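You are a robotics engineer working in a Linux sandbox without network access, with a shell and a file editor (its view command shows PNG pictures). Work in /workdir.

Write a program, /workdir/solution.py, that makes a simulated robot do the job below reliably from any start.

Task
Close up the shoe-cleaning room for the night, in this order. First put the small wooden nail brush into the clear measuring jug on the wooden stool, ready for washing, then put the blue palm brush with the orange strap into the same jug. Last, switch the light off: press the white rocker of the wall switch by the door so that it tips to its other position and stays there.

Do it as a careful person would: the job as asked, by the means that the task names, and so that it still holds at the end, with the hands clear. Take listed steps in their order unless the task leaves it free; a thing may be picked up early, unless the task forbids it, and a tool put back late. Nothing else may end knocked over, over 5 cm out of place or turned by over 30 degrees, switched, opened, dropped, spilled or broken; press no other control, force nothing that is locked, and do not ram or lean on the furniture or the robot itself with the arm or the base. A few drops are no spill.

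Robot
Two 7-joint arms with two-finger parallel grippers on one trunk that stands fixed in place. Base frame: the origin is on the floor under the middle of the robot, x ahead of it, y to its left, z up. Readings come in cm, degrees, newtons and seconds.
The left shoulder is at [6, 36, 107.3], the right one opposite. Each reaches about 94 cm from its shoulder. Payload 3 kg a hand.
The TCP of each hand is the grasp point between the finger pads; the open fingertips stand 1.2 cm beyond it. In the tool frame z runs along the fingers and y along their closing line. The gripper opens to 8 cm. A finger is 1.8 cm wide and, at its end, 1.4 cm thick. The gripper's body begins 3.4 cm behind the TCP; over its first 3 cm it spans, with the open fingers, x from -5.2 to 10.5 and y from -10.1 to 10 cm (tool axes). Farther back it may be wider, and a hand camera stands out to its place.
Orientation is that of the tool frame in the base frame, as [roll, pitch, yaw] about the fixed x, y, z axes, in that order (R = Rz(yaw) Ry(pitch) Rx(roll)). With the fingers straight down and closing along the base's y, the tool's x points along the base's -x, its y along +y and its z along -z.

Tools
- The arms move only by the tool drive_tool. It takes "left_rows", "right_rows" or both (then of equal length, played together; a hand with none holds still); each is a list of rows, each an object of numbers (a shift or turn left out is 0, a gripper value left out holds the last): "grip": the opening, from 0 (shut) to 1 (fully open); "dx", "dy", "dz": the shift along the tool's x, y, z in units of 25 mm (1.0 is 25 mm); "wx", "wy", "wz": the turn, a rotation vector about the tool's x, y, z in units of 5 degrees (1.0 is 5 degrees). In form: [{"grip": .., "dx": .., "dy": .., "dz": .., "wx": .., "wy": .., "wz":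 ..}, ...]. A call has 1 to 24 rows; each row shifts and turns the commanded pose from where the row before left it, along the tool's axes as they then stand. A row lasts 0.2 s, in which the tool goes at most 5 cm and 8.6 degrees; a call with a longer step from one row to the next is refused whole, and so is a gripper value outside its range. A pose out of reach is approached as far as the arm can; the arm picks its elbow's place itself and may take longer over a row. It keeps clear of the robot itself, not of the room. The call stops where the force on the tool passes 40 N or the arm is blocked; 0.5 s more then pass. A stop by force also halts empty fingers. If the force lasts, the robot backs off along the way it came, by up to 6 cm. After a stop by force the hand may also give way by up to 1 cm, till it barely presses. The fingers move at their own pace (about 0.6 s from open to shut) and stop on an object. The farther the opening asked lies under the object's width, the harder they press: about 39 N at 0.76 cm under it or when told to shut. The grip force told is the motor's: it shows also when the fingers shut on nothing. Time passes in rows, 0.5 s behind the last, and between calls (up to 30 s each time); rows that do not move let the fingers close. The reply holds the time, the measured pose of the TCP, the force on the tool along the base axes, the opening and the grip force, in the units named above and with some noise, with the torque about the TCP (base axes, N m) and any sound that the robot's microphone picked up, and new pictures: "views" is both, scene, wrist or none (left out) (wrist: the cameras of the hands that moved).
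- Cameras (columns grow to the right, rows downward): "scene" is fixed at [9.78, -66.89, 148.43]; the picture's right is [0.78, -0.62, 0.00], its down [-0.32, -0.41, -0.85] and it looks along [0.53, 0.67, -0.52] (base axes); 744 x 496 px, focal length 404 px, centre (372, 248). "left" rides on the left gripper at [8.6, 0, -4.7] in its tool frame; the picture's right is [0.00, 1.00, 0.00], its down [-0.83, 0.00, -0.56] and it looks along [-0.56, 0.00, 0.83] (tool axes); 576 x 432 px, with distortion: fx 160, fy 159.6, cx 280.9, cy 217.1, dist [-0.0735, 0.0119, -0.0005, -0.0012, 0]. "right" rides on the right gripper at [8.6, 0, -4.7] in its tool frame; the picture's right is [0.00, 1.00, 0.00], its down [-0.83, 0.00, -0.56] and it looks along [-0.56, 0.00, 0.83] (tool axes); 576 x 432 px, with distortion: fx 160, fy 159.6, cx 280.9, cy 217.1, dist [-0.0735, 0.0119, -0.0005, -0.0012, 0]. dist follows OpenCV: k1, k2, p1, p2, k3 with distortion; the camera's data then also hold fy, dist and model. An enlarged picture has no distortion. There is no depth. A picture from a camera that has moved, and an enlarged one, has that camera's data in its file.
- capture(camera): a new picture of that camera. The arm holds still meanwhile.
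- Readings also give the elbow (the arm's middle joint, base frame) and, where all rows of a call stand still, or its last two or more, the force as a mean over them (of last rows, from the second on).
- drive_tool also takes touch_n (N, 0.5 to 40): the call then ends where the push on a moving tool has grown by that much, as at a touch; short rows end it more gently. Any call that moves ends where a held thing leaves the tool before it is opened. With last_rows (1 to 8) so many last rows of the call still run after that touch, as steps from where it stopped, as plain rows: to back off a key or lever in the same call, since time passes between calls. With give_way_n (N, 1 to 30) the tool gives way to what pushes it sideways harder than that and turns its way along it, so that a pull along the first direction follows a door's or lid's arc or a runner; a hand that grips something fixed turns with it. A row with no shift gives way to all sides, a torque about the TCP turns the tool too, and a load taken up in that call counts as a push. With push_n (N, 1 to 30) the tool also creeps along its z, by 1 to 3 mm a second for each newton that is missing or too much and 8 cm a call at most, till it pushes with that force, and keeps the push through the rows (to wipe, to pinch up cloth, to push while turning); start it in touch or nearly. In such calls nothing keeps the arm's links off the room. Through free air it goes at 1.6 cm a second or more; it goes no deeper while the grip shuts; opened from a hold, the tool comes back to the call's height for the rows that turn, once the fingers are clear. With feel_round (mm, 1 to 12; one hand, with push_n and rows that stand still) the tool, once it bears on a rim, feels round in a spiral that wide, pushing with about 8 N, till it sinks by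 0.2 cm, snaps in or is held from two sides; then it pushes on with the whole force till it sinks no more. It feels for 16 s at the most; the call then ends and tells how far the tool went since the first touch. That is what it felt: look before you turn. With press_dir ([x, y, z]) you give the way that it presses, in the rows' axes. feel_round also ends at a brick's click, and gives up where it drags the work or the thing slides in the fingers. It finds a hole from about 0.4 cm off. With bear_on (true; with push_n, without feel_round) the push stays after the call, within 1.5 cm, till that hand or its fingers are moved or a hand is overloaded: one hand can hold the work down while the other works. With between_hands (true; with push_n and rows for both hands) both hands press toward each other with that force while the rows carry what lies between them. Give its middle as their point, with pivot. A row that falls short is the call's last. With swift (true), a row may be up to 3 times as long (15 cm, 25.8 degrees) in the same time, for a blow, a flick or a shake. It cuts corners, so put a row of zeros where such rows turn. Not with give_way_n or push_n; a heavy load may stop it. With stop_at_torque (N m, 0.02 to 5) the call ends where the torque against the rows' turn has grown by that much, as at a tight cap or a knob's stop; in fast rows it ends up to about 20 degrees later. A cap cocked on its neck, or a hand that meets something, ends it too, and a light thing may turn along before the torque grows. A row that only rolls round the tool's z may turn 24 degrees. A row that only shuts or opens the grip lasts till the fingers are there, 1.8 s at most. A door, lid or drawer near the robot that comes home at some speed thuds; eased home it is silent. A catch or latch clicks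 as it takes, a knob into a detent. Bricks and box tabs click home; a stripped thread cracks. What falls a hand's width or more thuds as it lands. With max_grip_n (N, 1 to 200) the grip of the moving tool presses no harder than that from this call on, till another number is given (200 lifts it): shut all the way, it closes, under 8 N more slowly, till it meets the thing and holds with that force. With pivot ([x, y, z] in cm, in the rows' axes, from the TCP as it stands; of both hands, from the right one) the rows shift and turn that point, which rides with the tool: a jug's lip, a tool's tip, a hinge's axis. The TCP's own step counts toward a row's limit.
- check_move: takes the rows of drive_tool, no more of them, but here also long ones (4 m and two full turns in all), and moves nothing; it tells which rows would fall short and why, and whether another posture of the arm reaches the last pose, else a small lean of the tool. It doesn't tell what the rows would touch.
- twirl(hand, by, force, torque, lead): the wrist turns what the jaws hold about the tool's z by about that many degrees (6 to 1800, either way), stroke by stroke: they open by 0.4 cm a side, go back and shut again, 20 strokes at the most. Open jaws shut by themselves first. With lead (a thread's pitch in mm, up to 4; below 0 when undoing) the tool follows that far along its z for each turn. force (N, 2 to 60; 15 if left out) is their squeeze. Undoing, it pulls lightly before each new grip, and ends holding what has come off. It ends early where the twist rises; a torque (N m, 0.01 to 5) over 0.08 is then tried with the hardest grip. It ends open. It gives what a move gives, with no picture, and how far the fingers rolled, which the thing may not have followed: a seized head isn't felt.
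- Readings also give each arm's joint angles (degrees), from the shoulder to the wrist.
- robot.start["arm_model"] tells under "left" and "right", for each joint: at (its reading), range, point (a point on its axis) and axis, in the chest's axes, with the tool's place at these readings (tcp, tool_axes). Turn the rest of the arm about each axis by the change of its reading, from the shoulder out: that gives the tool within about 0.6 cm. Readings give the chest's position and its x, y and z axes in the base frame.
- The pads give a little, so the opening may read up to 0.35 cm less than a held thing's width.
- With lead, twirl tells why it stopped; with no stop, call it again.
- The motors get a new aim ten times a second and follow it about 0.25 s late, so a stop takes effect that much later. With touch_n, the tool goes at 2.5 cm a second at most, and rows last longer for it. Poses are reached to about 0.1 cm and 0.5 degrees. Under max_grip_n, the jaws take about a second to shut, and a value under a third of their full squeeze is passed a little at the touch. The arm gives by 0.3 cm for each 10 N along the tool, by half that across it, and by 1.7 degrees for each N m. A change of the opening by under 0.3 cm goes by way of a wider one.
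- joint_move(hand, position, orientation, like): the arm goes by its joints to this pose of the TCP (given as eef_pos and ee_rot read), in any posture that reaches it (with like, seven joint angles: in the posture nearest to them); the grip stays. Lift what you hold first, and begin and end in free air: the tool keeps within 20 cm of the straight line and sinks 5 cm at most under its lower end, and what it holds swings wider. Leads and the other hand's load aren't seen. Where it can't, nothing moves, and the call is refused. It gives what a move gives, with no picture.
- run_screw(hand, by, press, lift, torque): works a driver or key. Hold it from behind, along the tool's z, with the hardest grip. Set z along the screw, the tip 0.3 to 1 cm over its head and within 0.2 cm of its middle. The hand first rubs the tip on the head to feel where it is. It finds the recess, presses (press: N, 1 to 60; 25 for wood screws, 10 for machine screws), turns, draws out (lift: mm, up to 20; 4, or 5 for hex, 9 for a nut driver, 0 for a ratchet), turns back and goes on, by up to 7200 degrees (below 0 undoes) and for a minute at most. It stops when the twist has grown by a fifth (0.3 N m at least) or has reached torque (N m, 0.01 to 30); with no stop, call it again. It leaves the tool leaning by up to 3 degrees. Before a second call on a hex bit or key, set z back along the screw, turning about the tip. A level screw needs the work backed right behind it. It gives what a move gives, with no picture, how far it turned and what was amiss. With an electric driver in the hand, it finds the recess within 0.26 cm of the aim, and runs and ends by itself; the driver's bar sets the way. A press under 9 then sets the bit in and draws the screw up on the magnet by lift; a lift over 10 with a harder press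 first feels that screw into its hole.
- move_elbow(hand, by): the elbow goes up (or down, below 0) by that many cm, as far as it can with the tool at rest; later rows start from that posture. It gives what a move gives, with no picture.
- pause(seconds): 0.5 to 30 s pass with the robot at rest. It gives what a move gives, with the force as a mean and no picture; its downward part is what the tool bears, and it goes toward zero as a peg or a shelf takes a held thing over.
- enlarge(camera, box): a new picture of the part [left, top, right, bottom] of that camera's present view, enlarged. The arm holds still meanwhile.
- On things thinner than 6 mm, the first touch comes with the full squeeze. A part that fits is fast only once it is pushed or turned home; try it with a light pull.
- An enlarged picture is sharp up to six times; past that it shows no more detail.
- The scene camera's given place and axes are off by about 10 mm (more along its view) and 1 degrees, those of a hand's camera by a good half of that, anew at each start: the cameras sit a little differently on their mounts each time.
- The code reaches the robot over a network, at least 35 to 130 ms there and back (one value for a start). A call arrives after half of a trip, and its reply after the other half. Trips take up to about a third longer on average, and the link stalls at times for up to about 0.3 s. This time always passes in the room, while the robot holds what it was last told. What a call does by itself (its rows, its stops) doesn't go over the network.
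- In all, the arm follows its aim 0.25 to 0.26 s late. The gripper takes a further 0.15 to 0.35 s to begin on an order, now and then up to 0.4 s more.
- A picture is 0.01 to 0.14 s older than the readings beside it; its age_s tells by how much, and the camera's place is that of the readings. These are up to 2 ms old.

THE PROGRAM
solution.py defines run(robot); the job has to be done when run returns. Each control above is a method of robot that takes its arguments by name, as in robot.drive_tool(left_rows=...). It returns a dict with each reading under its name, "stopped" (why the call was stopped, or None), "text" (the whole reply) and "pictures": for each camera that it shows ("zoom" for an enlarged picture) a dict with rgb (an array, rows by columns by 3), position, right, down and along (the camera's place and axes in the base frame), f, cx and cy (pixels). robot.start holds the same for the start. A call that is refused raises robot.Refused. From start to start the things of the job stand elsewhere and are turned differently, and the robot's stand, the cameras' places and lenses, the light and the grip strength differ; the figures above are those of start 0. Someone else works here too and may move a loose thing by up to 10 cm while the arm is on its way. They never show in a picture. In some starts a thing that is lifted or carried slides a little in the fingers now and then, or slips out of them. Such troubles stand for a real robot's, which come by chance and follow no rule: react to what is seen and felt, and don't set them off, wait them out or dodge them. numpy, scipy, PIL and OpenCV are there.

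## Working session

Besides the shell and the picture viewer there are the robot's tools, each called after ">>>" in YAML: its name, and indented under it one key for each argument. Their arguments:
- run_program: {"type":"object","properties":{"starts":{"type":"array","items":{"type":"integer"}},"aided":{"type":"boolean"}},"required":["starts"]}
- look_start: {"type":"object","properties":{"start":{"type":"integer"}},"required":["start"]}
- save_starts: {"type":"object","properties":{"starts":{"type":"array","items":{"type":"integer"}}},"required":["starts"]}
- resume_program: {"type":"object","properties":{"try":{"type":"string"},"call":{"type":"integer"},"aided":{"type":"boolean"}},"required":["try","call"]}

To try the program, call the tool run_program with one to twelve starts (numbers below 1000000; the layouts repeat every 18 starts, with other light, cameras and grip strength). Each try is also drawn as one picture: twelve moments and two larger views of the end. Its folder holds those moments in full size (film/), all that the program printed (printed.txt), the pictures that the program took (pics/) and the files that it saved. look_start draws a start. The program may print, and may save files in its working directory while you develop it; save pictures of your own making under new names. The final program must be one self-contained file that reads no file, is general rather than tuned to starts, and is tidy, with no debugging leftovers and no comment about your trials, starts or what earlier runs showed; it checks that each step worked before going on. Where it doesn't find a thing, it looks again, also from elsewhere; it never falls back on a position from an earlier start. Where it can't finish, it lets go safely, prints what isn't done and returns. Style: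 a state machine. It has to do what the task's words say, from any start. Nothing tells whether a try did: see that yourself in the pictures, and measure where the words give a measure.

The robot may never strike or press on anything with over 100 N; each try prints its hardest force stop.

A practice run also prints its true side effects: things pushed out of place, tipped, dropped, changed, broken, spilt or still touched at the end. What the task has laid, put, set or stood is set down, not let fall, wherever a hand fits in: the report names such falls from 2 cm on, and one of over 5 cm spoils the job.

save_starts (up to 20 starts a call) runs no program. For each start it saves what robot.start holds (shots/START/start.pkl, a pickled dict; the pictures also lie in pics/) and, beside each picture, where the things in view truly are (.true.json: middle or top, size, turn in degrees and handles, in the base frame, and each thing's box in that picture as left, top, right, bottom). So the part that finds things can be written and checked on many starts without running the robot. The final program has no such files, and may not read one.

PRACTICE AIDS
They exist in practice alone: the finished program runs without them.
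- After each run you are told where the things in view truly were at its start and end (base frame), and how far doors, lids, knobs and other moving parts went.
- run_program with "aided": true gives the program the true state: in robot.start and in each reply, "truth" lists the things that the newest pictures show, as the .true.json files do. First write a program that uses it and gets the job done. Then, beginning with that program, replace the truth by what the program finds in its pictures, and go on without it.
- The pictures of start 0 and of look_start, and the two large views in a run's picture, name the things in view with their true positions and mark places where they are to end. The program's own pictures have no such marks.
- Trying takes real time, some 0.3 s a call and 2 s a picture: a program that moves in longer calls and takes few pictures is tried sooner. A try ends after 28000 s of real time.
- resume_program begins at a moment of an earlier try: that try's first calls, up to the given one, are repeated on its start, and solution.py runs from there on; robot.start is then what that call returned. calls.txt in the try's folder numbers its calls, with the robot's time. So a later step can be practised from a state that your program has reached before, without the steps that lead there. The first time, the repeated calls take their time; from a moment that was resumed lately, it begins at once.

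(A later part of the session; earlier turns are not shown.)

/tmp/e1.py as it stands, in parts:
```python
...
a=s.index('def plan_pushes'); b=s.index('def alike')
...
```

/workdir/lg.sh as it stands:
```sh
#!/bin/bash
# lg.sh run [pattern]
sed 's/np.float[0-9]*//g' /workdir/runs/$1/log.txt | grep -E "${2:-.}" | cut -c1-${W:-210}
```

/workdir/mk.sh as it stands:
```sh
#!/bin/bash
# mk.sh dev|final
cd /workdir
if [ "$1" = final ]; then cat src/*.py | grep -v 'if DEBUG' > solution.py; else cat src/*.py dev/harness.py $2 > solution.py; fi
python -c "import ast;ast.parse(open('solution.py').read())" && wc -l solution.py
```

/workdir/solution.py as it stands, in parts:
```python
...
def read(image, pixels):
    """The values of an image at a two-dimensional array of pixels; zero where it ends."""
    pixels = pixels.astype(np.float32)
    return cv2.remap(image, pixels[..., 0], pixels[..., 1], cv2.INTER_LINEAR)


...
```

```bash
cd /workdir; for r in 030_start102 031_start102; do echo == $r; W=170 ./lg.sh $r 'cpu|!|TROUBLE|palm brush \[|jug \[[0-9]|grasp cost' | grep -v joint_move | sed -n 3,26p; done
```

```text
== 030_start102
[184s c35] take_stock cpu 0.9 right [41.86, -30.3, 111.68] [179.9, 0.0, 179.7] w 8.0 q [  3 -35   5 145   3  70   6] aimerr [-0.14 -0.3  -0.32]
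[184s c35]      jug [44.43  8.98] err [0.03 0.05] 0.3 tilt 0
[184s c35]      palm brush [25.9  12.03 51.85] 139 up 1.0 err [-0.    0.13] -0.2 true z 51.4 0
[192s c39] approach cpu 0.6 right [27.67, 10.59, 69.69] [-171.7, -14.8, 156.8] w 8.0 q [ 32  46  26 121 -14  28  88] aimerr [ 0.17 -0.04  0.01]
[192s c39]      grasp cost 13.5 [27.5  10.63 52.67] tilt 17
[192s c39]      jug [44.43  8.98] err [0.03 0.05] 0.3 tilt 0
[192s c39]      palm brush [25.9  12.03 51.85] 139 up 1.0 err [-0.    0.13] -0.2 true z 51.4 0
[204s c53] close_in cpu 2.4 right [27.43, 10.58, 52.65] [-171.6, -14.8, 156.8] w 8.0 q [ 40  72  18 102 -18  20  88] aimerr [-0.    0.03 -0.02]
[204s c53]      jug [44.38  8.98] err [-0.02  0.05] 0.3 tilt 0
[204s c53]      palm brush [25.82 11.94 51.73] 139 up 1.0 err [-0.08  0.04] 0.0 true z 51.4 0
[207s c55] pick_up cpu 0.1 right [27.44, 10.57, 55.7] [-171.6, -14.8, 156.8] w 5.1 q [ 39  67  19 107 -17  21  88] aimerr [0.01 0.02 0.03]
[207s c55]      jug [44.38  8.98] err [-0.02  0.05] 0.3 tilt 0
[211s c57] carry cpu 0.1 right [45.38, 8.35, 72.52] [179.7, 10.0, 154.3] w 5.1 q [ 45  42   3 114 -30  23 101] aimerr [ 0.07 -0.06 -0.04]
[211s c57]      jug [44.38  8.98] err [-0.02  0.05] 0.3 tilt 0
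[211s c63] take_aim cpu 1.7 right [45.38, 8.35, 72.52] [179.7, 10.0, 154.3] w 5.1 q [ 45  42   3 114 -30  23 101] aimerr [ 0.07 -0.06 -0.04]
[211s c63]      jug [44.38  9.03] err [-0.02  0.1 ] 1.0 tilt 0
[222s c70] put_in cpu 1.2 right [45.64, 7.99, 70.36] [179.7, 9.9, 154.4] w 5.8 q [ 46  46   2 113 -30  21 101] aimerr [ 0.03 -0.04  0.09]
[222s c70]      jug [44.48  8.88] err [ 0.08 -0.05] 2.4 tilt 0
[224s c75] check_jug cpu 0.4 right [45.67, 7.69, 76.25] [179.7, 10.0, 154.8] w 8.02 q [ 43  37   5 117 -30  26  98] aimerr [ 0.06 -0.34 -0.02]
[224s c75]      jug [44.48  8.88] err [ 0.08 -0.05] 2.4 tilt 0
[229s c85] take_stock cpu 1.2 right [41.99, -29.67, 112.0] [180.0, -0.1, 179.8] w 8.02 q [  6 -35   4 144   2  70   8] aimerr [-0.01  0.33  0.  ]
[229s c85]      jug [44.48  8.88] err [ 0.08 -0.05] 1.7 tilt 0
[247s c99]    ! drive_tool None click {'right': ([72.04, -20.01, 120.71], 0.0)}
[252s c102] press_switch cpu 0.1 right [41.99, -29.9, 112.1] [-179.8, 0.4, -179.7] w 0.0 q [  0 -35   8 145   5  70   5] aimerr [-0.01  0.1   0.1 ]
== 031_start102
[227s c36] take_stock cpu 1.0 right [41.85, -30.09, 111.92] [179.9, 0.1, -179.8] w 8.0 q [ -4 -36  11 145   7  70   3] aimerr [-0.15 -0.09 -0.08]
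[227s c36]      jug [44.32  8.93] err [-0.08  0.  ] 1.0 tilt 0
[227s c36]      palm brush [25.12 10.66 51.78] 128 up 1.0 err [-0.08 -0.04] 0.6 true z 51.4 0
[237s c41] approach cpu 0.7 right [26.44, 9.06, 69.51] [171.9, 14.8, -34.2] w 8.0 q [ 22  49  33 126 -28  24 -72] aimerr [ 0.02  0.09 -0.1 ]
[237s c41]      grasp cost 21.2 [26.42  8.97 52.6 ] tilt 17
[237s c41]      jug [44.32  8.93] err [-0.08  0.  ] 1.0 tilt 0
[237s c41]      palm brush [25.12 10.66 51.78] 128 up 1.0 err [-0.08 -0.04] 0.6 true z 51.4 0
[249s c55] close_in cpu 2.8 right [26.54, 9.11, 52.59] [171.9, 14.8, -33.7] w 8.0 q [ 33  74  22 106 -34  16 -73] aimerr [ 0.09 -0.02 -0.01]
[249s c55]      jug [44.32  8.98] err [-0.08  0.05] 0.3 tilt 0
[249s c55]      palm brush [25.14 10.8  51.8 ] 128 up 1.0 err [-0.06  0.1 ] 1.2 true z 51.4 0
[252s c57] pick_up cpu 0.2 right [26.11, 9.62, 55.65] [171.9, 14.7, -33.7] w 5.03 q [ 32  69  23 110 -33  17 -72] aimerr [ 0.16 -0.01  0.05]
[252s c57]      jug [44.32  8.98] err [-0.08  0.05] 0.3 tilt 0
[256s c59] carry cpu 0.1 right [44.84, 7.92, 72.43] [-179.6, -9.8, -55.2] w 5.03 q [ 36  44  13 111 -37  32 -47] aimerr [-0.03 -0.07  0.05]
[256s c59]      jug [44.32  8.98] err [-0.08  0.05] 0.3 tilt 0
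[256s c65] take_aim cpu 1.0 right [44.84, 7.92, 72.43] [-179.6, -9.8, -55.2] w 5.03 q [ 36  44  13 111 -37  32 -47] aimerr [-0.03 -0.07  0.05]
[256s c65]      jug [44.32  8.98] err [-0.08  0.05] 0.3 tilt 0
[266s c72] put_in cpu 0.7 right [44.97, 7.21, 70.23] [-179.8, -10.1, -55.5] w 5.71 q [ 36  46  12 110 -38  31 -46] aimerr [ 0.04 -0.22  0.03]
[266s c72]      jug [44.27  9.03] err [-0.13  0.1 ] 0.3 tilt 0
[269s c77] check_jug cpu 0.5 right [44.94, 7.38, 76.23] [-179.8, -10.0, -55.5] w 8.0 q [ 34  38  15 114 -35  35 -49] aimerr [ 0.01 -0.05  0.03]
[269s c77]      jug [44.27  9.03] err [-0.13  0.1 ] 0.3 tilt 0
[274s c87] take_stock cpu 1.4 right [41.95, -30.07, 111.93] [180.0, -0.2, -179.8] w 8.0 q [ -4 -35  11 144   7  71   3] aimerr [-0.05 -0.07 -0.07]
[274s c87]      jug [44.32  8.93] err [-0.08  0.  ] 0.3 tilt 0
[292s c101]    ! drive_tool None click {'right': ([71.94, -20.11, 120.71], 0.01)}
[297s c104] press_switch cpu 0.1 right [41.8, -30.03, 112.13] [-179.8, -0.2, 180.0] w 0.01 q [ -6 -36  14 144   8  71   2] aimerr [-0.2  -0.03  0.13]
```

```bash
cd /workdir && W=220 ./lg.sh 029_start101 'cpu|!|TROUBLE|inhand|grasp cost|nail brush \[' | grep -v joint_move | head -70
```

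```text
[22s c17] survey cpu 2.2 right [41.93, -29.86, 111.91] [180.0, -0.1, 180.0] w 7.99 q [ 13 -35  -3 145  -2  70  11] aimerr [-0.07  0.14 -0.09]
[33s c25] locate_switch cpu 0.6 right [66.45, -23.27, 125.38] [179.6, 44.8, 179.8] w 7.99 q [-22 -13  33 121  -4  26  16] aimerr [ 0.45 -0.27  0.13]
[38s c35] take_stock cpu 0.7 right [41.9, -29.53, 111.84] [-180.0, 0.2, 179.8] w 7.99 q [-10 -37  17 145  11  71   0] aimerr [-0.1   0.47 -0.16]
[38s c35]      nail brush [ 45.59 -20.41  52.5 ] 118 up 1.0 err [-0.01 -0.01] 0.0 true z 51.7 0
[46s c39] approach cpu 0.6 right [45.5, -20.89, 68.51] [179.7, -0.1, -61.7] w 6.71 q [ 10  38   3 140 -43   3 -64] aimerr [-0.09 -0.48 -0.15]
[46s c39]      grasp cost 0.8 [ 45.59 -20.41  52.4 ] tilt 0
[46s c39]      nail brush [ 45.59 -20.41  52.5 ] 118 up 1.0 err [-0.01 -0.01] 0.0 true z 51.7 0
[57s c53] close_in cpu 2.3 right [45.6, -20.48, 52.45] [179.9, 0.3, -61.7] w 6.71 q [ 20  67  -6 120 -42  -9 -59] aimerr [-0.05 -0.13  0.04]
[57s c53]      nail brush [ 45.65 -20.35  52.51] 118 up 1.0 err [0.05 0.05] 0.4 true z 51.7 0
[60s c55]        inhand [-0.08  0.05  0.71] tilt 0 yaw -62.0 rot [179.9, 0.3, -61.7] w 3.55 g 35.4
[60s c55] pick_up cpu 0.1 right [45.49, -20.35, 55.51] [179.9, 0.3, -61.7] w 3.55 q [ 20  62  -6 125 -42  -8 -59] aimerr [-0.16  0.    0.1 ]
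[62s c57]    ! drive_tool stopped in row 11 (right hand): the held thing left the tool; the commanded pose is now the measured one thud {'right': ([46.46, -10.74, 69.97], 0.02)}
[62s c57]        inhand [ 7.3   0.59 18.29] tilt 180 yaw -57.0 rot [179.7, -0.1, -55.9] w 0.02 g 25.1
[62s c57]   TROUBLE Trouble('the right hand did not get there: stopped in row 11 (right hand): the held thing left the tool; the commanded pose is now the measured one')
[62s c57] carry cpu 0.1 right [46.46, -10.74, 69.97] [179.7, -0.1, -55.9] w 0.02 q [ 12  39  13 133 -40  12 -62] aimerr [0. 0. 0.]
[63s c58]        inhand [ 7.13  0.45 18.22] tilt 180 yaw -57.0 rot [179.7, -0.1, -56.1] w 0.02 g 25.3
[65s c59]        inhand [ 7.13  0.45 18.22] tilt 180 yaw -57.0 rot [179.7, -0.1, -56.1] w 0.8 g 0.0
[65s c59] recover cpu 0.0 right [46.46, -10.95, 69.9] [179.7, -0.1, -56.1] w 0.8 q [ 12  39  12 133 -40  12 -62] aimerr [ 0.   -0.21 -0.07]
[70s c69] take_stock cpu 0.8 right [42.07, -30.23, 112.11] [179.6, -0.2, -179.6] w 0.8 q [ -9 -36  15 144  10  71   0] aimerr [ 0.07 -0.23  0.11]
[70s c69]      nail brush [ 50.04 -17.37  50.81] 122 up -1.0 err [ 0.04 -0.17] -1.1 true z 51.7 180
[79s c73] approach cpu 0.5 right [50.34, -17.52, 68.18] [179.7, -0.5, -58.2] w 6.7 q [  5  42  10 130 -42  11 -67] aimerr [ 0.3  -0.15 -0.48]
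[79s c73]      grasp cost 3.1 [ 50.04 -17.37  51.66] tilt 0
[79s c73]      nail brush [ 50.04 -17.37  50.81] 122 up -1.0 err [ 0.04 -0.17] -1.1 true z 51.7 180
[90s c87] close_in cpu 2.2 right [50.12, -16.95, 51.85] [179.7, 0.1, -56.5] w 6.7 q [ 15  69   1 110 -45   2 -64] aimerr [0.1  0.18 0.19]
[90s c87]      nail brush [ 50.02 -17.13  51.07] 124 up -1.0 err [0.02 0.07] 0.6 true z 51.7 180
[93s c89]        inhand [-0.07  0.1   2.75] tilt 178 yaw -55.0 rot [179.9, 0.0, -56.5] w 3.61 g 0.0
[93s c89]   TROUBLE Trouble('the nail brush is not in the fingers')
[93s c89] pick_up cpu 0.1 right [50.02, -17.2, 54.75] [179.9, 0.0, -56.5] w 3.61 q [ 14  64   2 114 -45   2 -64] aimerr [ 0.   -0.07  0.09]
[94s c90]    ! drive_tool stopped in row 1 (right hand): the held thing left the tool; the commanded pose is now the measured one None {'right': ([49.99, -17.18, 54.72], 0.01)}
[94s c90]        inhand [-0.09  0.16  3.02] tilt 180 yaw -54.0 rot [179.9, 0.0, -56.5] w 0.01 g 25.1
[96s c91]        inhand [-0.09  0.15  3.02] tilt 180 yaw -54.0 rot [179.9, 0.0, -56.5] w 0.81 g 0.1
[96s c91] recover cpu 0.0 right [49.98, -17.19, 54.72] [179.9, 0.0, -56.5] w 0.81 q [ 14  64   2 114 -45   2 -64] aimerr [-0.04 -0.06  0.06]
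[102s c102] take_stock cpu 0.8 right [42.05, -30.25, 112.24] [179.8, 0.0, 179.8] w 0.81 q [-12 -37  18 144  11  72  -1] aimerr [ 0.05 -0.25  0.24]
[102s c102]      nail brush [ 49.84 -17.43  50.76] 126 up -1.0 err [ 0.04 -0.23] 0.4 true z 51.7 180
[111s c106] approach cpu 0.6 right [49.66, -17.14, 68.42] [179.7, -0.1, -53.4] w 6.65 q [  4  41  12 131 -44  11 -70] aimerr [-0.18  0.29 -0.24]
[111s c106]      grasp cost 3.6 [ 49.84 -17.43  51.66] tilt 0
[111s c106]      nail brush [ 49.84 -17.43  50.76] 126 up -1.0 err [ 0.04 -0.23] 0.4 true z 51.7 180
[122s c120] close_in cpu 2.2 right [49.86, -17.14, 51.64] [-180.0, -0.5, -52.9] w 6.65 q [ 16  69   0 110 -46   1 -65] aimerr [ 0.06  0.03 -0.02]
[122s c120]      nail brush [ 49.8  -17.17  51.08] 127 up -1.0 err [0.   0.03] 0.9 true z 51.7 180
[126s c122]        inhand [ 0.03 -0.05 -0.12] tilt 180 yaw -54.0 rot [179.8, -0.2, -52.8] w 3.53 g 34.8
[126s c122] pick_up cpu 0.1 right [49.74, -17.11, 54.48] [179.8, -0.2, -52.8] w 3.53 q [ 14  64   1 114 -47   2 -65] aimerr [-0.06  0.06 -0.18]
[129s c124]    ! drive_tool stopped in row 13 (right hand): the held thing left the tool; the commanded pose is now the measured one thud {'right': ([51.45, -0.06, 69.42], 0.0)}
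[129s c124]        inhand [ 6.03  8.5  17.68] tilt 180 yaw -46.0 rot [-179.9, 0.2, -38.8] w 0.0 g 27.3
[129s c124]   TROUBLE Trouble('the right hand did not get there: stopped in row 13 (right hand): the held thing left the tool; the commanded pose is now the measured one')
[129s c124] carry cpu 0.1 right [51.45, -0.06, 69.42] [-179.9, 0.2, -38.8] w 0.0 q [ 13  50  22 112 -40  26 -76] aimerr [0. 0. 0.]
[130s c125]        inhand [ 5.95  8.44 17.67] tilt 180 yaw -46.0 rot [-179.9, 0.1, -38.9] w 0.0 g 27.2
[131s c126]        inhand [ 5.95  8.44 17.67] tilt 180 yaw -46.0 rot [-179.9, 0.1, -38.9] w 0.61 g 0.0
[131s c126] recover cpu 0.0 right [51.47, -0.14, 69.4] [-179.9, 0.1, -38.9] w 0.61 q [ 13  50  22 112 -40  26 -76] aimerr [ 0.02 -0.08 -0.02]
[138s c137] take_stock cpu 0.8 right [41.97, -29.86, 111.89] [-179.9, -0.2, -180.0] w 0.61 q [ -8 -36  15 144   9  71   1] aimerr [-0.03  0.14 -0.11]
[138s c137]      nail brush [ 50.88 -10.48  50.82] 132 up -1.0 err [ 0.08 -0.08] -1.7 true z 51.7 180
[146s c141] approach cpu 0.6 right [50.8, -10.66, 68.75] [-179.9, -0.2, -47.8] w 6.63 q [ 10  44  14 125 -40  16 -74] aimerr [-0.08 -0.18  0.09]
[146s c141]      grasp cost 3.0 [ 50.88 -10.48  51.66] tilt 0
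[146s c141]      nail brush [ 50.88 -10.48  50.82] 132 up -1.0 err [ 0.08 -0.08] -1.7 true z 51.7 180
[158s c155] close_in cpu 2.3 right [50.84, -10.23, 51.77] [179.9, 0.0, -45.9] w 6.63 q [ 18  71   6 103 -43   8 -71] aimerr [0.07 0.09 0.11]
[158s c155]      nail brush [ 50.77 -10.32  51.06] 134 up -1.0 err [-0.03  0.08] 0.4 true z 51.7 180
[160s c157]        inhand [ 0.06 -0.01  0.08] tilt 180 yaw -46.0 rot [179.9, 0.1, -45.9] w 3.55 g 35.0
[160s c157] pick_up cpu 0.1 right [50.85, -10.16, 54.68] [179.9, 0.1, -45.9] w 3.55 q [ 17  66   6 108 -44   9 -71] aimerr [0.08 0.16 0.02]
[164s c159]        inhand [ 0.03  0.01 -0.01] tilt 170 yaw -31.0 rot [180.0, -9.6, -31.2] w 3.55 g 35.2
[164s c159] carry cpu 0.1 right [52.58, 8.72, 69.69] [180.0, -9.6, -31.2] w 3.55 q [ 28  54  17  98 -44  34 -73] aimerr [ 0.12 -0.06  0.01]
[164s c165] take_aim cpu 0.7 right [52.58, 8.72, 69.69] [180.0, -9.6, -31.2] w 3.55 q [ 28  54  17  98 -44  34 -73] aimerr [ 0.12 -0.06  0.01]
[166s c166]        inhand [0.01 0.03 0.03] tilt 170 yaw -31.0 rot [-179.8, -10.0, -31.2] w 3.55 g 34.8
[170s c167]        inhand [-0.08  0.03  0.5 ] tilt 170 yaw -31.0 rot [-179.8, -10.0, -31.2] w 3.55 g 34.7
[173s c171]    ! drive_tool None thud {'right': ([52.31, 8.83, 62.72], 4.21)}
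[173s c171]        inhand [-1.7  -0.07  9.88] tilt 172 yaw -28.0 rot [-179.8, -10.0, -31.2] w 4.21 g 0.1
[174s c172] put_in cpu 1.1 right [52.49, 8.78, 66.58] [-179.8, -10.0, -31.2] w 4.21 q [ 30  58  15  95 -46  32 -71] aimerr [ 0.17  0.01 -0.13]
[177s c177] check_jug cpu 0.2 right [52.33, 8.81, 72.81] [179.8, -9.8, -31.1] w 8.01 q [ 28  50  18 100 -43  36 -74] aimerr [0.01 0.04 0.1 ]
[184s c188] take_stock cpu 0.8 right [42.16, -29.8, 112.68] [-179.8, -0.4, -179.9] w 8.01 q [ -2 -35  10 143   6  72   4] aimerr [0.16 0.2  0.68]
[191s c192] approach cpu 0.6 right [29.76, 12.13, 68.42] [-179.7, -14.8, -114.8] w 8.01 q [ 37  51  25 110 -33  42  20] aimerr [-0.11  0.02 -0.46]
[191s c192]      grasp cost 1.2 [29.87 12.11 51.88] tilt 15
[203s c206] close_in cpu 2.3 right [30.05, 12.19, 52.01] [179.8, -15.0, -114.2] w 8.01 q [ 44  76  18  90 -38  36  20] aimerr [0.13 0.01 0.13]
```

```bash
cd /workdir && cp -r src dev/src_v5 && ./mk.sh final && grep -nE "DEBUG|LOG|LAST|VERBOSE|truth|open\(|pickle" solution.py; awk 'length>120{print FILENAME": "FNR": "length}' solution.py; python -m pyflakes solution.py 2>&1 | head; python - <<'E'
import ast,re,collections
src=open('/workdir/solution.py').read()
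t=ast.parse(src)
names=[]
for n in ast.walk(t):
    if isinstance(n,(ast.FunctionDef,ast.ClassDef)): names.append(n.name)
for n in t.body:
    if isinstance(n,ast.Assign):
        for x in ast.walk(n.targets[0]):
            if isinstance(x,ast.Name): names.append(x.id)
for n in names:
    if len(re.findall(r'\b'+n+r'\b',src))<2: print('unused',n)
attrs=collections.Counter(re.findall(r'\.(\w+)',src))
for n in ast.walk(t):
    if isinstance(n,ast.Attribute) and isinstance(n.ctx,ast.Store) and attrs[n.attr]<2: print('unused attr',n.attr)
# unused locals / params
for f in ast.walk(t):
    if isinstance(f,ast.FunctionDef):
        st={x.id for x in ast.walk(f) if isinstance(x,ast.Name) and isinstance(x.ctx,ast.Store)}|{a.arg for a in f.args.args}
        ld={x.id for x in ast.walk(f) if isinstance(x,ast.Name) and isinstance(x.ctx,ast.Load)}
        u=st-ld-{'_','self'}
        if u: print(f.name,u)
E
grep -n "#" solution.py | grep -v "^[0-9]*:# ---" | cut -c1-170
```

```text
1567 solution.py
python3.13: No module named pyflakes
99:        self.mount_error = np.zeros(6)  # shift and rotation vector, in the camera's axes
100:        self.tint = np.zeros(2)  # the chroma in which it shows the stool's wood
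303:# Its frame stands under the middle of its base, with x toward the handle.
309:JUG_STAGES = ((0.3, 2.0, 0.33, np.pi), (0.15, 0.6, 0.15, 0.25), (0.08, 0.2, 0.05, 0.06))  # blur, span, step, swing
451:# A brush's frame lies in the middle of its coloured back: x along it, z away from the bristles.
454:# How far a brush may be shifted along and turned about three axes from where it is expected.
469:        self.mask, self.fringe = mask, fringe  # its pixels in a view, and by how many they fall short of its edge
470:        self.washed_mask = washed_mask  # its pixels where it is seen through the jug's wall
471:        # The ways it can lie: roll, height of the back, freedom and doubt.
593:            limit = patience * np.where(misses > 0, 1.2, 3.0)  # what sticks out may merely be hidden
687:# Its place is the middle of the rocker's crease. The wall faces the robot.
690:WALL_PATCH = ((-60.0, 90.0), (40.0, 150.0))  # the stretch of y and z in which a switch can be reached
754:WRIST_SWINGS = np.radians([-5.0, 17.0, 39.0])  # how far the arm holds its wrist's joint off the line to its shoulder
756:PLATFORM = ((-60.0, -50.0, 0.0), (17.0, 50.0, 74.0))  # the robot's own table, with all under it
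871:        self.trusted = []  # the names of the cameras whose mounts have been measured
896:DOOR_CORNER = np.array([-10.7, -19.3])  # from the switch to the corner of the door's frame, which juts from the wall
910:    ((-1.9, -10.15, -4.5), (1.9, 10.15, -3.4)),  # front of the gripper
911:    ((-2.8, -10.3, -11.0), (2.8, 10.3, -5.5)),  # its back
912:    ((-5.25, -1.6, -8.2), (-3.0, 1.6, -4.5)),  # box on its side
913:    ((7.5, -1.3, -8.4), (11.0, 1.3, -4.8)),  # camera
914:    ((3.0, -0.8, -10.0), (7.5, 0.8, -6.5)),  # camera's stalk
915:    ((-4.4, -9.0, -15.2), (4.4, 9.0, -11.2)),  # flange
1199:        self.spare_place = None  # the pose in which the hand can set down what it holds
1201:        self.balked = []  # grasps that the arm could not carry through
1202:        self.pushes = []  # those made so far, so that one that did not help is not made again
1224:    # ------------------------------------------------------------ moving
1271:    # ------------------------------------------------------------ looking
1325:    # ------------------------------------------------------------ states
1527:        edge = axes @ (-0.9, 0.0, 1.2)  # the edge of the fingertips that meets the rocker
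```

>>> run_program:
  starts: [1008,1009,1010,1011,1012,1013,1014,1015,1016,1017,1018,1019]
  aided: false

```text
start 1008: the program ran to its end; ended at 169 s after 155 calls; force stops 0; side effects: none; picture: runs/032_start1008/film.png
truly, at the start (base frame, cm): nail brush middle [52.1, -20.2, 51.7], turned -80.0 degrees; measuring jug middle [66.4, -15.0, 57.2], turned -154.0 degrees; blue palm brush middle [71.6, 24.7, 51.4], turned -15.0 degrees; light switch rocker middle [83.6, -15.0, 119.3], turned to 7.0 degrees (shut -7.0, open 7.0)
truly, at the end (base frame, cm): nail brush middle [67.8, -14.9, 52.1], turned -89.0 degrees; measuring jug middle [66.5, -15.5, 57.2], turned -155.0 degrees; blue palm brush middle [68.0, -15.1, 55.2], turned -40.0 degrees; light switch rocker middle [83.6, -15.0, 119.3], turned to -6.9 degrees (shut -7.0, open 7.0)
truly, parts that move: light switch rocker turns from -7 (shut) to 7 (open) degrees: 7 at the start, -6.9 to 7 on the way, -6.9 at the end
Done: both brushes are in the jug and the light is off.

start 1009: the program ran to its end; ended at 156 s after 148 calls; force stops 0; side effects: none; picture: runs/032_start1009/film.png
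truly, at the start (base frame, cm): nail brush middle [48.0, -13.4, 51.7], turned 143.0 degrees; measuring jug middle [68.9, -15.1, 57.2], turned -5.0 degrees; blue palm brush middle [38.3, 20.3, 51.4], turned 110.0 degrees; light switch rocker middle [78.6, -20.0, 119.3], turned to 7.0 degrees (shut -7.0, open 7.0)
truly, at the end (base frame, cm): nail brush middle [67.6, -14.8, 52.1], turned 137.0 degrees; measuring jug middle [68.9, -15.1, 57.2], turned -5.0 degrees; blue palm brush middle [67.5, -14.7, 55.2], turned 49.0 degrees; light switch rocker middle [78.6, -20.0, 119.3], turned to -6.9 degrees (shut -7.0, open 7.0)
truly, parts that move: light switch rocker turns from -7 (shut) to 7 (open) degrees: 7 at the start, -6.9 to 7 on the way, -6.9 at the end
Done: both brushes are in the jug and the light is off.

start 1010: the program ran to its end; ended at 163 s after 155 calls; force stops 0; side effects: none; picture: runs/032_start1010/film.png
truly, at the start (base frame, cm): nail brush middle [37.6, 3.6, 51.7], turned 8.0 degrees; measuring jug middle [64.5, -4.2, 57.2], turned -89.0 degrees; blue palm brush middle [38.1, 15.4, 51.4], turned -12.0 degrees; light switch rocker middle [88.6, -15.0, 119.3], turned to 7.0 degrees (shut -7.0, open 7.0)
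truly, at the end (base frame, cm): nail brush middle [64.5, -2.8, 52.1], turned 27.0 degrees; measuring jug middle [64.5, -4.2, 57.2], turned -89.0 degrees; blue palm brush middle [64.5, -2.8, 55.2], turned -19.0 degrees; light switch rocker middle [88.6, -15.0, 119.3], turned to -6.9 degrees (shut -7.0, open 7.0)
truly, parts that move: light switch rocker turns from -7 (shut) to 7 (open) degrees: 7 at the start, -6.9 to 7 on the way, -6.9 at the end
Done: both brushes are in the jug and the light is off.

start 1011: the program ran to its end; ended at 159 s after 154 calls; force stops 0; side effects: none; picture: runs/032_start1011/film.png
truly, at the start (base frame, cm): nail brush middle [46.6, -29.2, 51.7], turned -98.0 degrees; measuring jug middle [74.3, -0.9, 57.2], turned 20.0 degrees; blue palm brush middle [53.2, -2.1, 51.4], turned 113.0 degrees; light switch rocker middle [83.6, -20.0, 119.3], turned to 7.0 degrees (shut -7.0, open 7.0)
truly, at the end (base frame, cm): nail brush middle [72.9, -1.4, 52.1], turned -138.0 degrees; measuring jug middle [74.3, -0.9, 57.2], turned 20.0 degrees; blue palm brush middle [72.9, -1.1, 55.2], turned 41.0 degrees; light switch rocker middle [83.6, -20.0, 119.3], turned to -6.9 degrees (shut -7.0, open 7.0)
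truly, parts that move: light switch rocker turns from -7 (shut) to 7 (open) degrees: 7 at the start, -6.9 to 7 on the way, -6.9 at the end
Done: both brushes are in the jug and the light is off.

start 1012: the program ran to its end; ended at 148 s after 153 calls; force stops 0; side effects: none; picture: runs/032_start1012/film.png
truly, at the start (base frame, cm): nail brush middle [47.7, -22.0, 51.7], turned 10.0 degrees; measuring jug middle [57.1, 9.7, 57.2], turned 11.0 degrees; blue palm brush middle [32.5, 12.5, 51.4], turned -62.0 degrees; light switch rocker middle [88.6, -15.0, 119.3], turned to 7.0 degrees (shut -7.0, open 7.0)
truly, at the end (base frame, cm): nail brush middle [55.6, 9.6, 52.1], turned 27.0 degrees; measuring jug middle [57.2, 9.7, 57.2], turned 11.0 degrees; blue palm brush middle [55.8, 9.3, 55.2], turned -50.0 degrees; light switch rocker middle [88.6, -15.0, 119.3], turned to -6.9 degrees (shut -7.0, open 7.0)
truly, parts that move: light switch rocker turns from -7 (shut) to 7 (open) degrees: 7 at the start, -6.9 to 7 on the way, -6.9 at the end
Done: both brushes are in the jug and the light is off.

start 1013: the program ran to its end; ended at 155 s after 151 calls; force stops 0; side effects: none; picture: runs/032_start1013/film.png
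truly, at the start (base frame, cm): nail brush middle [42.5, -27.0, 51.7], turned -117.0 degrees; measuring jug middle [56.5, 2.1, 57.2], turned 142.0 degrees; blue palm brush middle [28.2, -1.7, 51.4], turned 7.0 degrees; light switch rocker middle [78.6, -20.0, 119.3], turned to 7.0 degrees (shut -7.0, open 7.0)
truly, at the end (base frame, cm): nail brush middle [57.7, 1.2, 52.1], turned -92.0 degrees; measuring jug middle [56.8, 2.1, 57.2], turned 143.0 degrees; blue palm brush middle [57.5, 1.0, 55.2], turned -10.0 degrees; light switch rocker middle [78.6, -20.0, 119.3], turned to -6.9 degrees (shut -7.0, open 7.0)
truly, parts that move: light switch rocker turns from -7 (shut) to 7 (open) degrees: 7 at the start, -6.9 to 7 on the way, -6.9 at the end
Done: both brushes are in the jug and the light is off.

start 1014: the program ran to its end; ended at 155 s after 152 calls; force stops 0; side effects: none; picture: runs/032_start1014/film.png
truly, at the start (base frame, cm): nail brush middle [51.0, -9.4, 51.7], turned -29.0 degrees; measuring jug middle [35.4, 2.9, 57.2], turned 72.0 degrees; blue palm brush middle [60.9, 17.3, 51.4], turned 74.0 degrees; light switch rocker middle [78.6, -15.0, 119.3], turned to 7.0 degrees (shut -7.0, open 7.0)
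truly, at the end (base frame, cm): nail brush middle [34.9, 1.6, 52.1], turned -8.0 degrees; measuring jug middle [35.4, 2.9, 57.2], turned 72.0 degrees; blue palm brush middle [35.0, 0.7, 55.2], turned 33.0 degrees; light switch rocker middle [78.6, -15.0, 119.3], turned to -7.0 degrees (shut -7.0, open 7.0)
truly, parts that move: light switch rocker turns from -7 (shut) to 7 (open) degrees: 7 at the start, -7 to 7 on the way, -7 at the end
Done: both brushes are in the jug and the light is off.

start 1015: the program ran to its end; ended at 169 s after 156 calls; force stops 0; side effects: none; picture: runs/032_start1015/film.png
truly, at the start (base frame, cm): nail brush middle [72.5, -19.9, 51.7], turned -147.0 degrees; measuring jug middle [74.2, 9.6, 57.2], turned 100.0 degrees; blue palm brush middle [77.5, 30.0, 51.4], turned 113.0 degrees; light switch rocker middle [83.6, -15.0, 119.3], turned to 7.0 degrees (shut -7.0, open 7.0)
truly, at the end (base frame, cm): nail brush middle [74.5, 8.2, 52.1], turned -144.0 degrees; measuring jug middle [74.3, 9.6, 57.2], turned 100.0 degrees; blue palm brush middle [74.6, 8.0, 55.2], turned 137.0 degrees; light switch rocker middle [83.6, -15.0, 119.3], turned to -6.9 degrees (shut -7.0, open 7.0)
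truly, parts that move: light switch rocker turns from -7 (shut) to 7 (open) degrees: 7 at the start, -6.9 to 7 on the way, -6.9 at the end
Done: both brushes are in the jug and the light is off.

start 1016: the program ran to its end; ended at 155 s after 155 calls; force stops 0; side effects: none; picture: runs/032_start1016/film.png
truly, at the start (base frame, cm): nail brush middle [53.1, -23.9, 51.7], turned -50.0 degrees; measuring jug middle [63.5, 2.3, 57.2], turned 89.0 degrees; blue palm brush middle [62.2, 24.1, 51.4], turned 115.0 degrees; light switch rocker middle [83.6, -15.0, 119.3], turned to 7.0 degrees (shut -7.0, open 7.0)
truly, at the end (base frame, cm): nail brush middle [63.5, 0.8, 52.1], turned -28.0 degrees; measuring jug middle [63.5, 2.3, 57.2], turned 89.0 degrees; blue palm brush middle [63.5, 0.5, 55.2], turned 88.0 degrees; light switch rocker middle [83.6, -15.0, 119.3], turned to -6.9 degrees (shut -7.0, open 7.0)
truly, parts that move: light switch rocker turns from -7 (shut) to 7 (open) degrees: 7 at the start, -6.9 to 7 on the way, -6.9 at the end
Done: both brushes are in the jug and the light is off.

start 1017: the program ran to its end; ended at 168 s after 172 calls; force stops 0; side effects: none; picture: runs/032_start1017/film.png
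truly, at the start (base frame, cm): nail brush middle [45.2, -32.8, 51.7], turned -29.0 degrees; measuring jug middle [49.7, 16.1, 57.2], turned 60.0 degrees; blue palm brush middle [34.3, 14.6, 51.4], turned 129.0 degrees; light switch rocker middle [83.6, -20.0, 119.3], turned to 7.0 degrees (shut -7.0, open 7.0)
truly, at the end (base frame, cm): nail brush middle [49.1, 14.7, 52.1], turned 21.0 degrees; measuring jug middle [49.7, 16.1, 57.2], turned 60.0 degrees; blue palm brush middle [49.1, 14.9, 55.2], turned 109.0 degrees; light switch rocker middle [83.6, -20.0, 119.3], turned to -6.9 degrees (shut -7.0, open 7.0)
truly, parts that move: light switch rocker turns from -7 (shut) to 7 (open) degrees: 7 at the start, -6.9 to 7 on the way, -6.9 at the end
Done: both brushes are in the jug and the light is off.

start 1018: the program ran to its end; ended at 195 s after 189 calls; force stops 0; side effects: none; picture: runs/032_start1018/film.png
truly, at the start (base frame, cm): nail brush middle [61.0, -10.2, 51.7], turned -92.0 degrees; measuring jug middle [49.0, 21.4, 57.2], turned 163.0 degrees; blue palm brush middle [44.3, 6.4, 51.4], turned 25.0 degrees; light switch rocker middle [83.6, -15.0, 119.3], turned to 7.0 degrees (shut -7.0, open 7.0)
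truly, at the end (base frame, cm): nail brush middle [50.6, 21.1, 52.1], turned -51.0 degrees; measuring jug middle [49.0, 21.3, 57.2], turned 163.0 degrees; blue palm brush middle [50.3, 20.8, 55.2], turned 37.0 degrees; light switch rocker middle [83.6, -15.0, 119.3], turned to -6.9 degrees (shut -7.0, open 7.0)
truly, parts that move: light switch rocker turns from -7 (shut) to 7 (open) degrees: 7 at the start, -6.9 to 7 on the way, -6.9 at the end
close_in: the nail brush is out of sight
Done: both brushes are in the jug and the light is off.

start 1019: the program ran to its end; ended at 163 s after 156 calls; force stops 0; side effects: none; picture: runs/032_start1019/film.png
truly, at the start (base frame, cm): nail brush middle [45.6, -20.4, 51.7], turned -62.0 degrees; measuring jug middle [46.9, 2.7, 57.2], turned 118.0 degrees; blue palm brush middle [29.8, 12.1, 51.4], turned -115.0 degrees; light switch rocker middle [83.6, -10.0, 119.3], turned to 7.0 degrees (shut -7.0, open 7.0)
truly, at the end (base frame, cm): nail brush middle [47.3, 1.1, 52.1], turned -50.0 degrees; measuring jug middle [46.9, 2.7, 57.2], turned 118.0 degrees; blue palm brush middle [47.8, 1.7, 55.2], turned -130.0 degrees; light switch rocker middle [83.6, -10.0, 119.3], turned to -6.9 degrees (shut -7.0, open 7.0)
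truly, parts that move: light switch rocker turns from -7 (shut) to 7 (open) degrees: 7 at the start, -6.9 to 7 on the way, -6.9 at the end
Done: both brushes are in the jug and the light is off.
```

```bash
cd /workdir; md5sum solution.py; cp solution.py dev/solution_final_v5.py; ls runs/032_start1018 runs/032_start1018/film; ls runs/032_start1018/pics | tail -12; cat runs/032_start1018/printed.txt
```

```text
6c7d9c2781ad8b2967e9dbf17f931746  solution.py
runs/032_start1018:
calls.txt
film
film.png
pics
printed.txt
solution.py

runs/032_start1018/film:
00_0s.png
01_12s.png
02_35s.png
03_50s.png
04_67s.png
05_88s.png
06_101s.png
07_122s.png
08_142s.png
09_158s.png
10_189s.png
11_195s.png
189_zoom.json
189_zoom.png
190_zoom.json
190_zoom.png
191_zoom.json
191_zoom.png
192_zoom.json
192_zoom.png
193_zoom.json
193_zoom.png
213_scene.json
213_scene.png
close_in: the nail brush is out of sight
Done: both brushes are in the jug and the light is off.
```

View /workdir/runs/032_start1018/film.png

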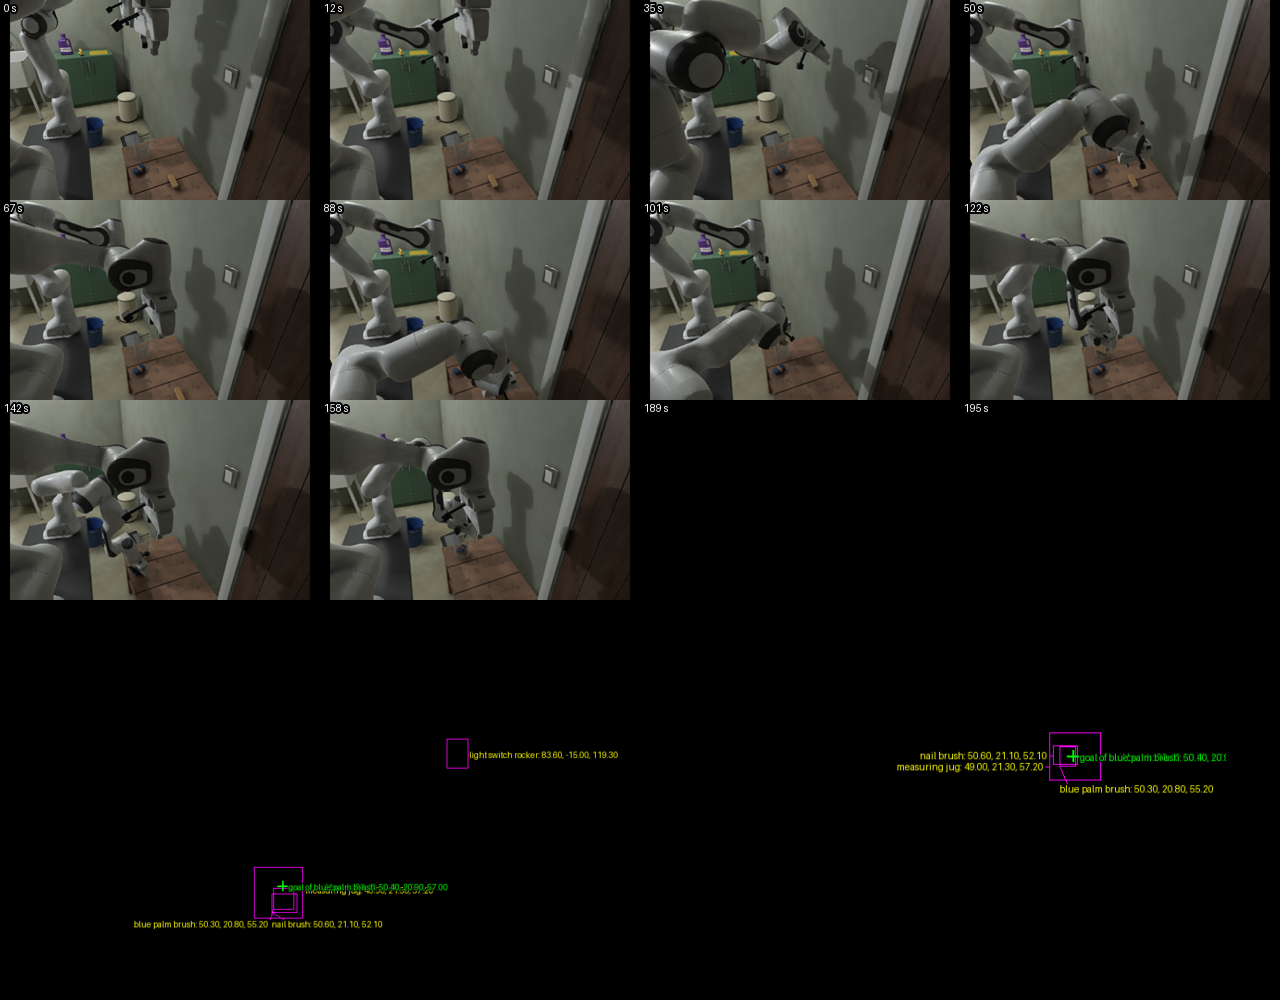

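```bash
cd /workdir && cat > dev/last_lit.py <<'E'
import sys,glob,cv2,numpy as np,os
runs=sorted(glob.glob(f'/workdir/runs/{sys.argv[1]}_start*'))
tiles=[]
for r in runs:
    z=sorted(glob.glob(r+'/pics/*_zoom.png'),key=lambda p:int(os.path.basename(p).split('_')[0]))
    im=cv2.imread(z[int(sys.argv[2]) if len(sys.argv)>2 else -4])
    im=cv2.resize(im,(400,300),interpolation=cv2.INTER_AREA)
    cv2.putText(im,r.split('_')[-1],(5,18),0,0.55,(0,255,255),1)
    tiles.append(im)
while len(tiles)%4: tiles.append(np.zeros_like(tiles[0]))
cv2.imwrite('/tmp/last_lit.png',np.vstack([np.hstack(tiles[i:i+4]) for i in range(0,len(tiles),4)]))
E
tail -42 runs/032_start1018/calls.txt | head -28; python dev/last_lit.py 032 -5
```

```text
148 148.4 s enlarge
149 148.5 s enlarge
150 149.4 s drive_tool
151 153.2 s drive_tool
152 153.3 s enlarge
153 153.3 s enlarge
154 153.4 s enlarge
155 156.2 s drive_tool
156 157.6 s drive_tool
157 158.8 s drive_tool
158 159.7 s drive_tool
159 159.8 s enlarge
160 159.8 s enlarge
161 159.9 s enlarge
162 165.3 s drive_tool
163 165.4 s enlarge
164 165.4 s enlarge
165 165.5 s enlarge
166 166.1 s enlarge
167 166.1 s enlarge
168 166.2 s enlarge
169 166.3 s enlarge
170 166.4 s enlarge
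171 166.4 s enlarge
172 168.5 s drive_tool
173 171.8 s drive_tool
174 174.3 s drive_tool
175 175.0 s drive_tool
```

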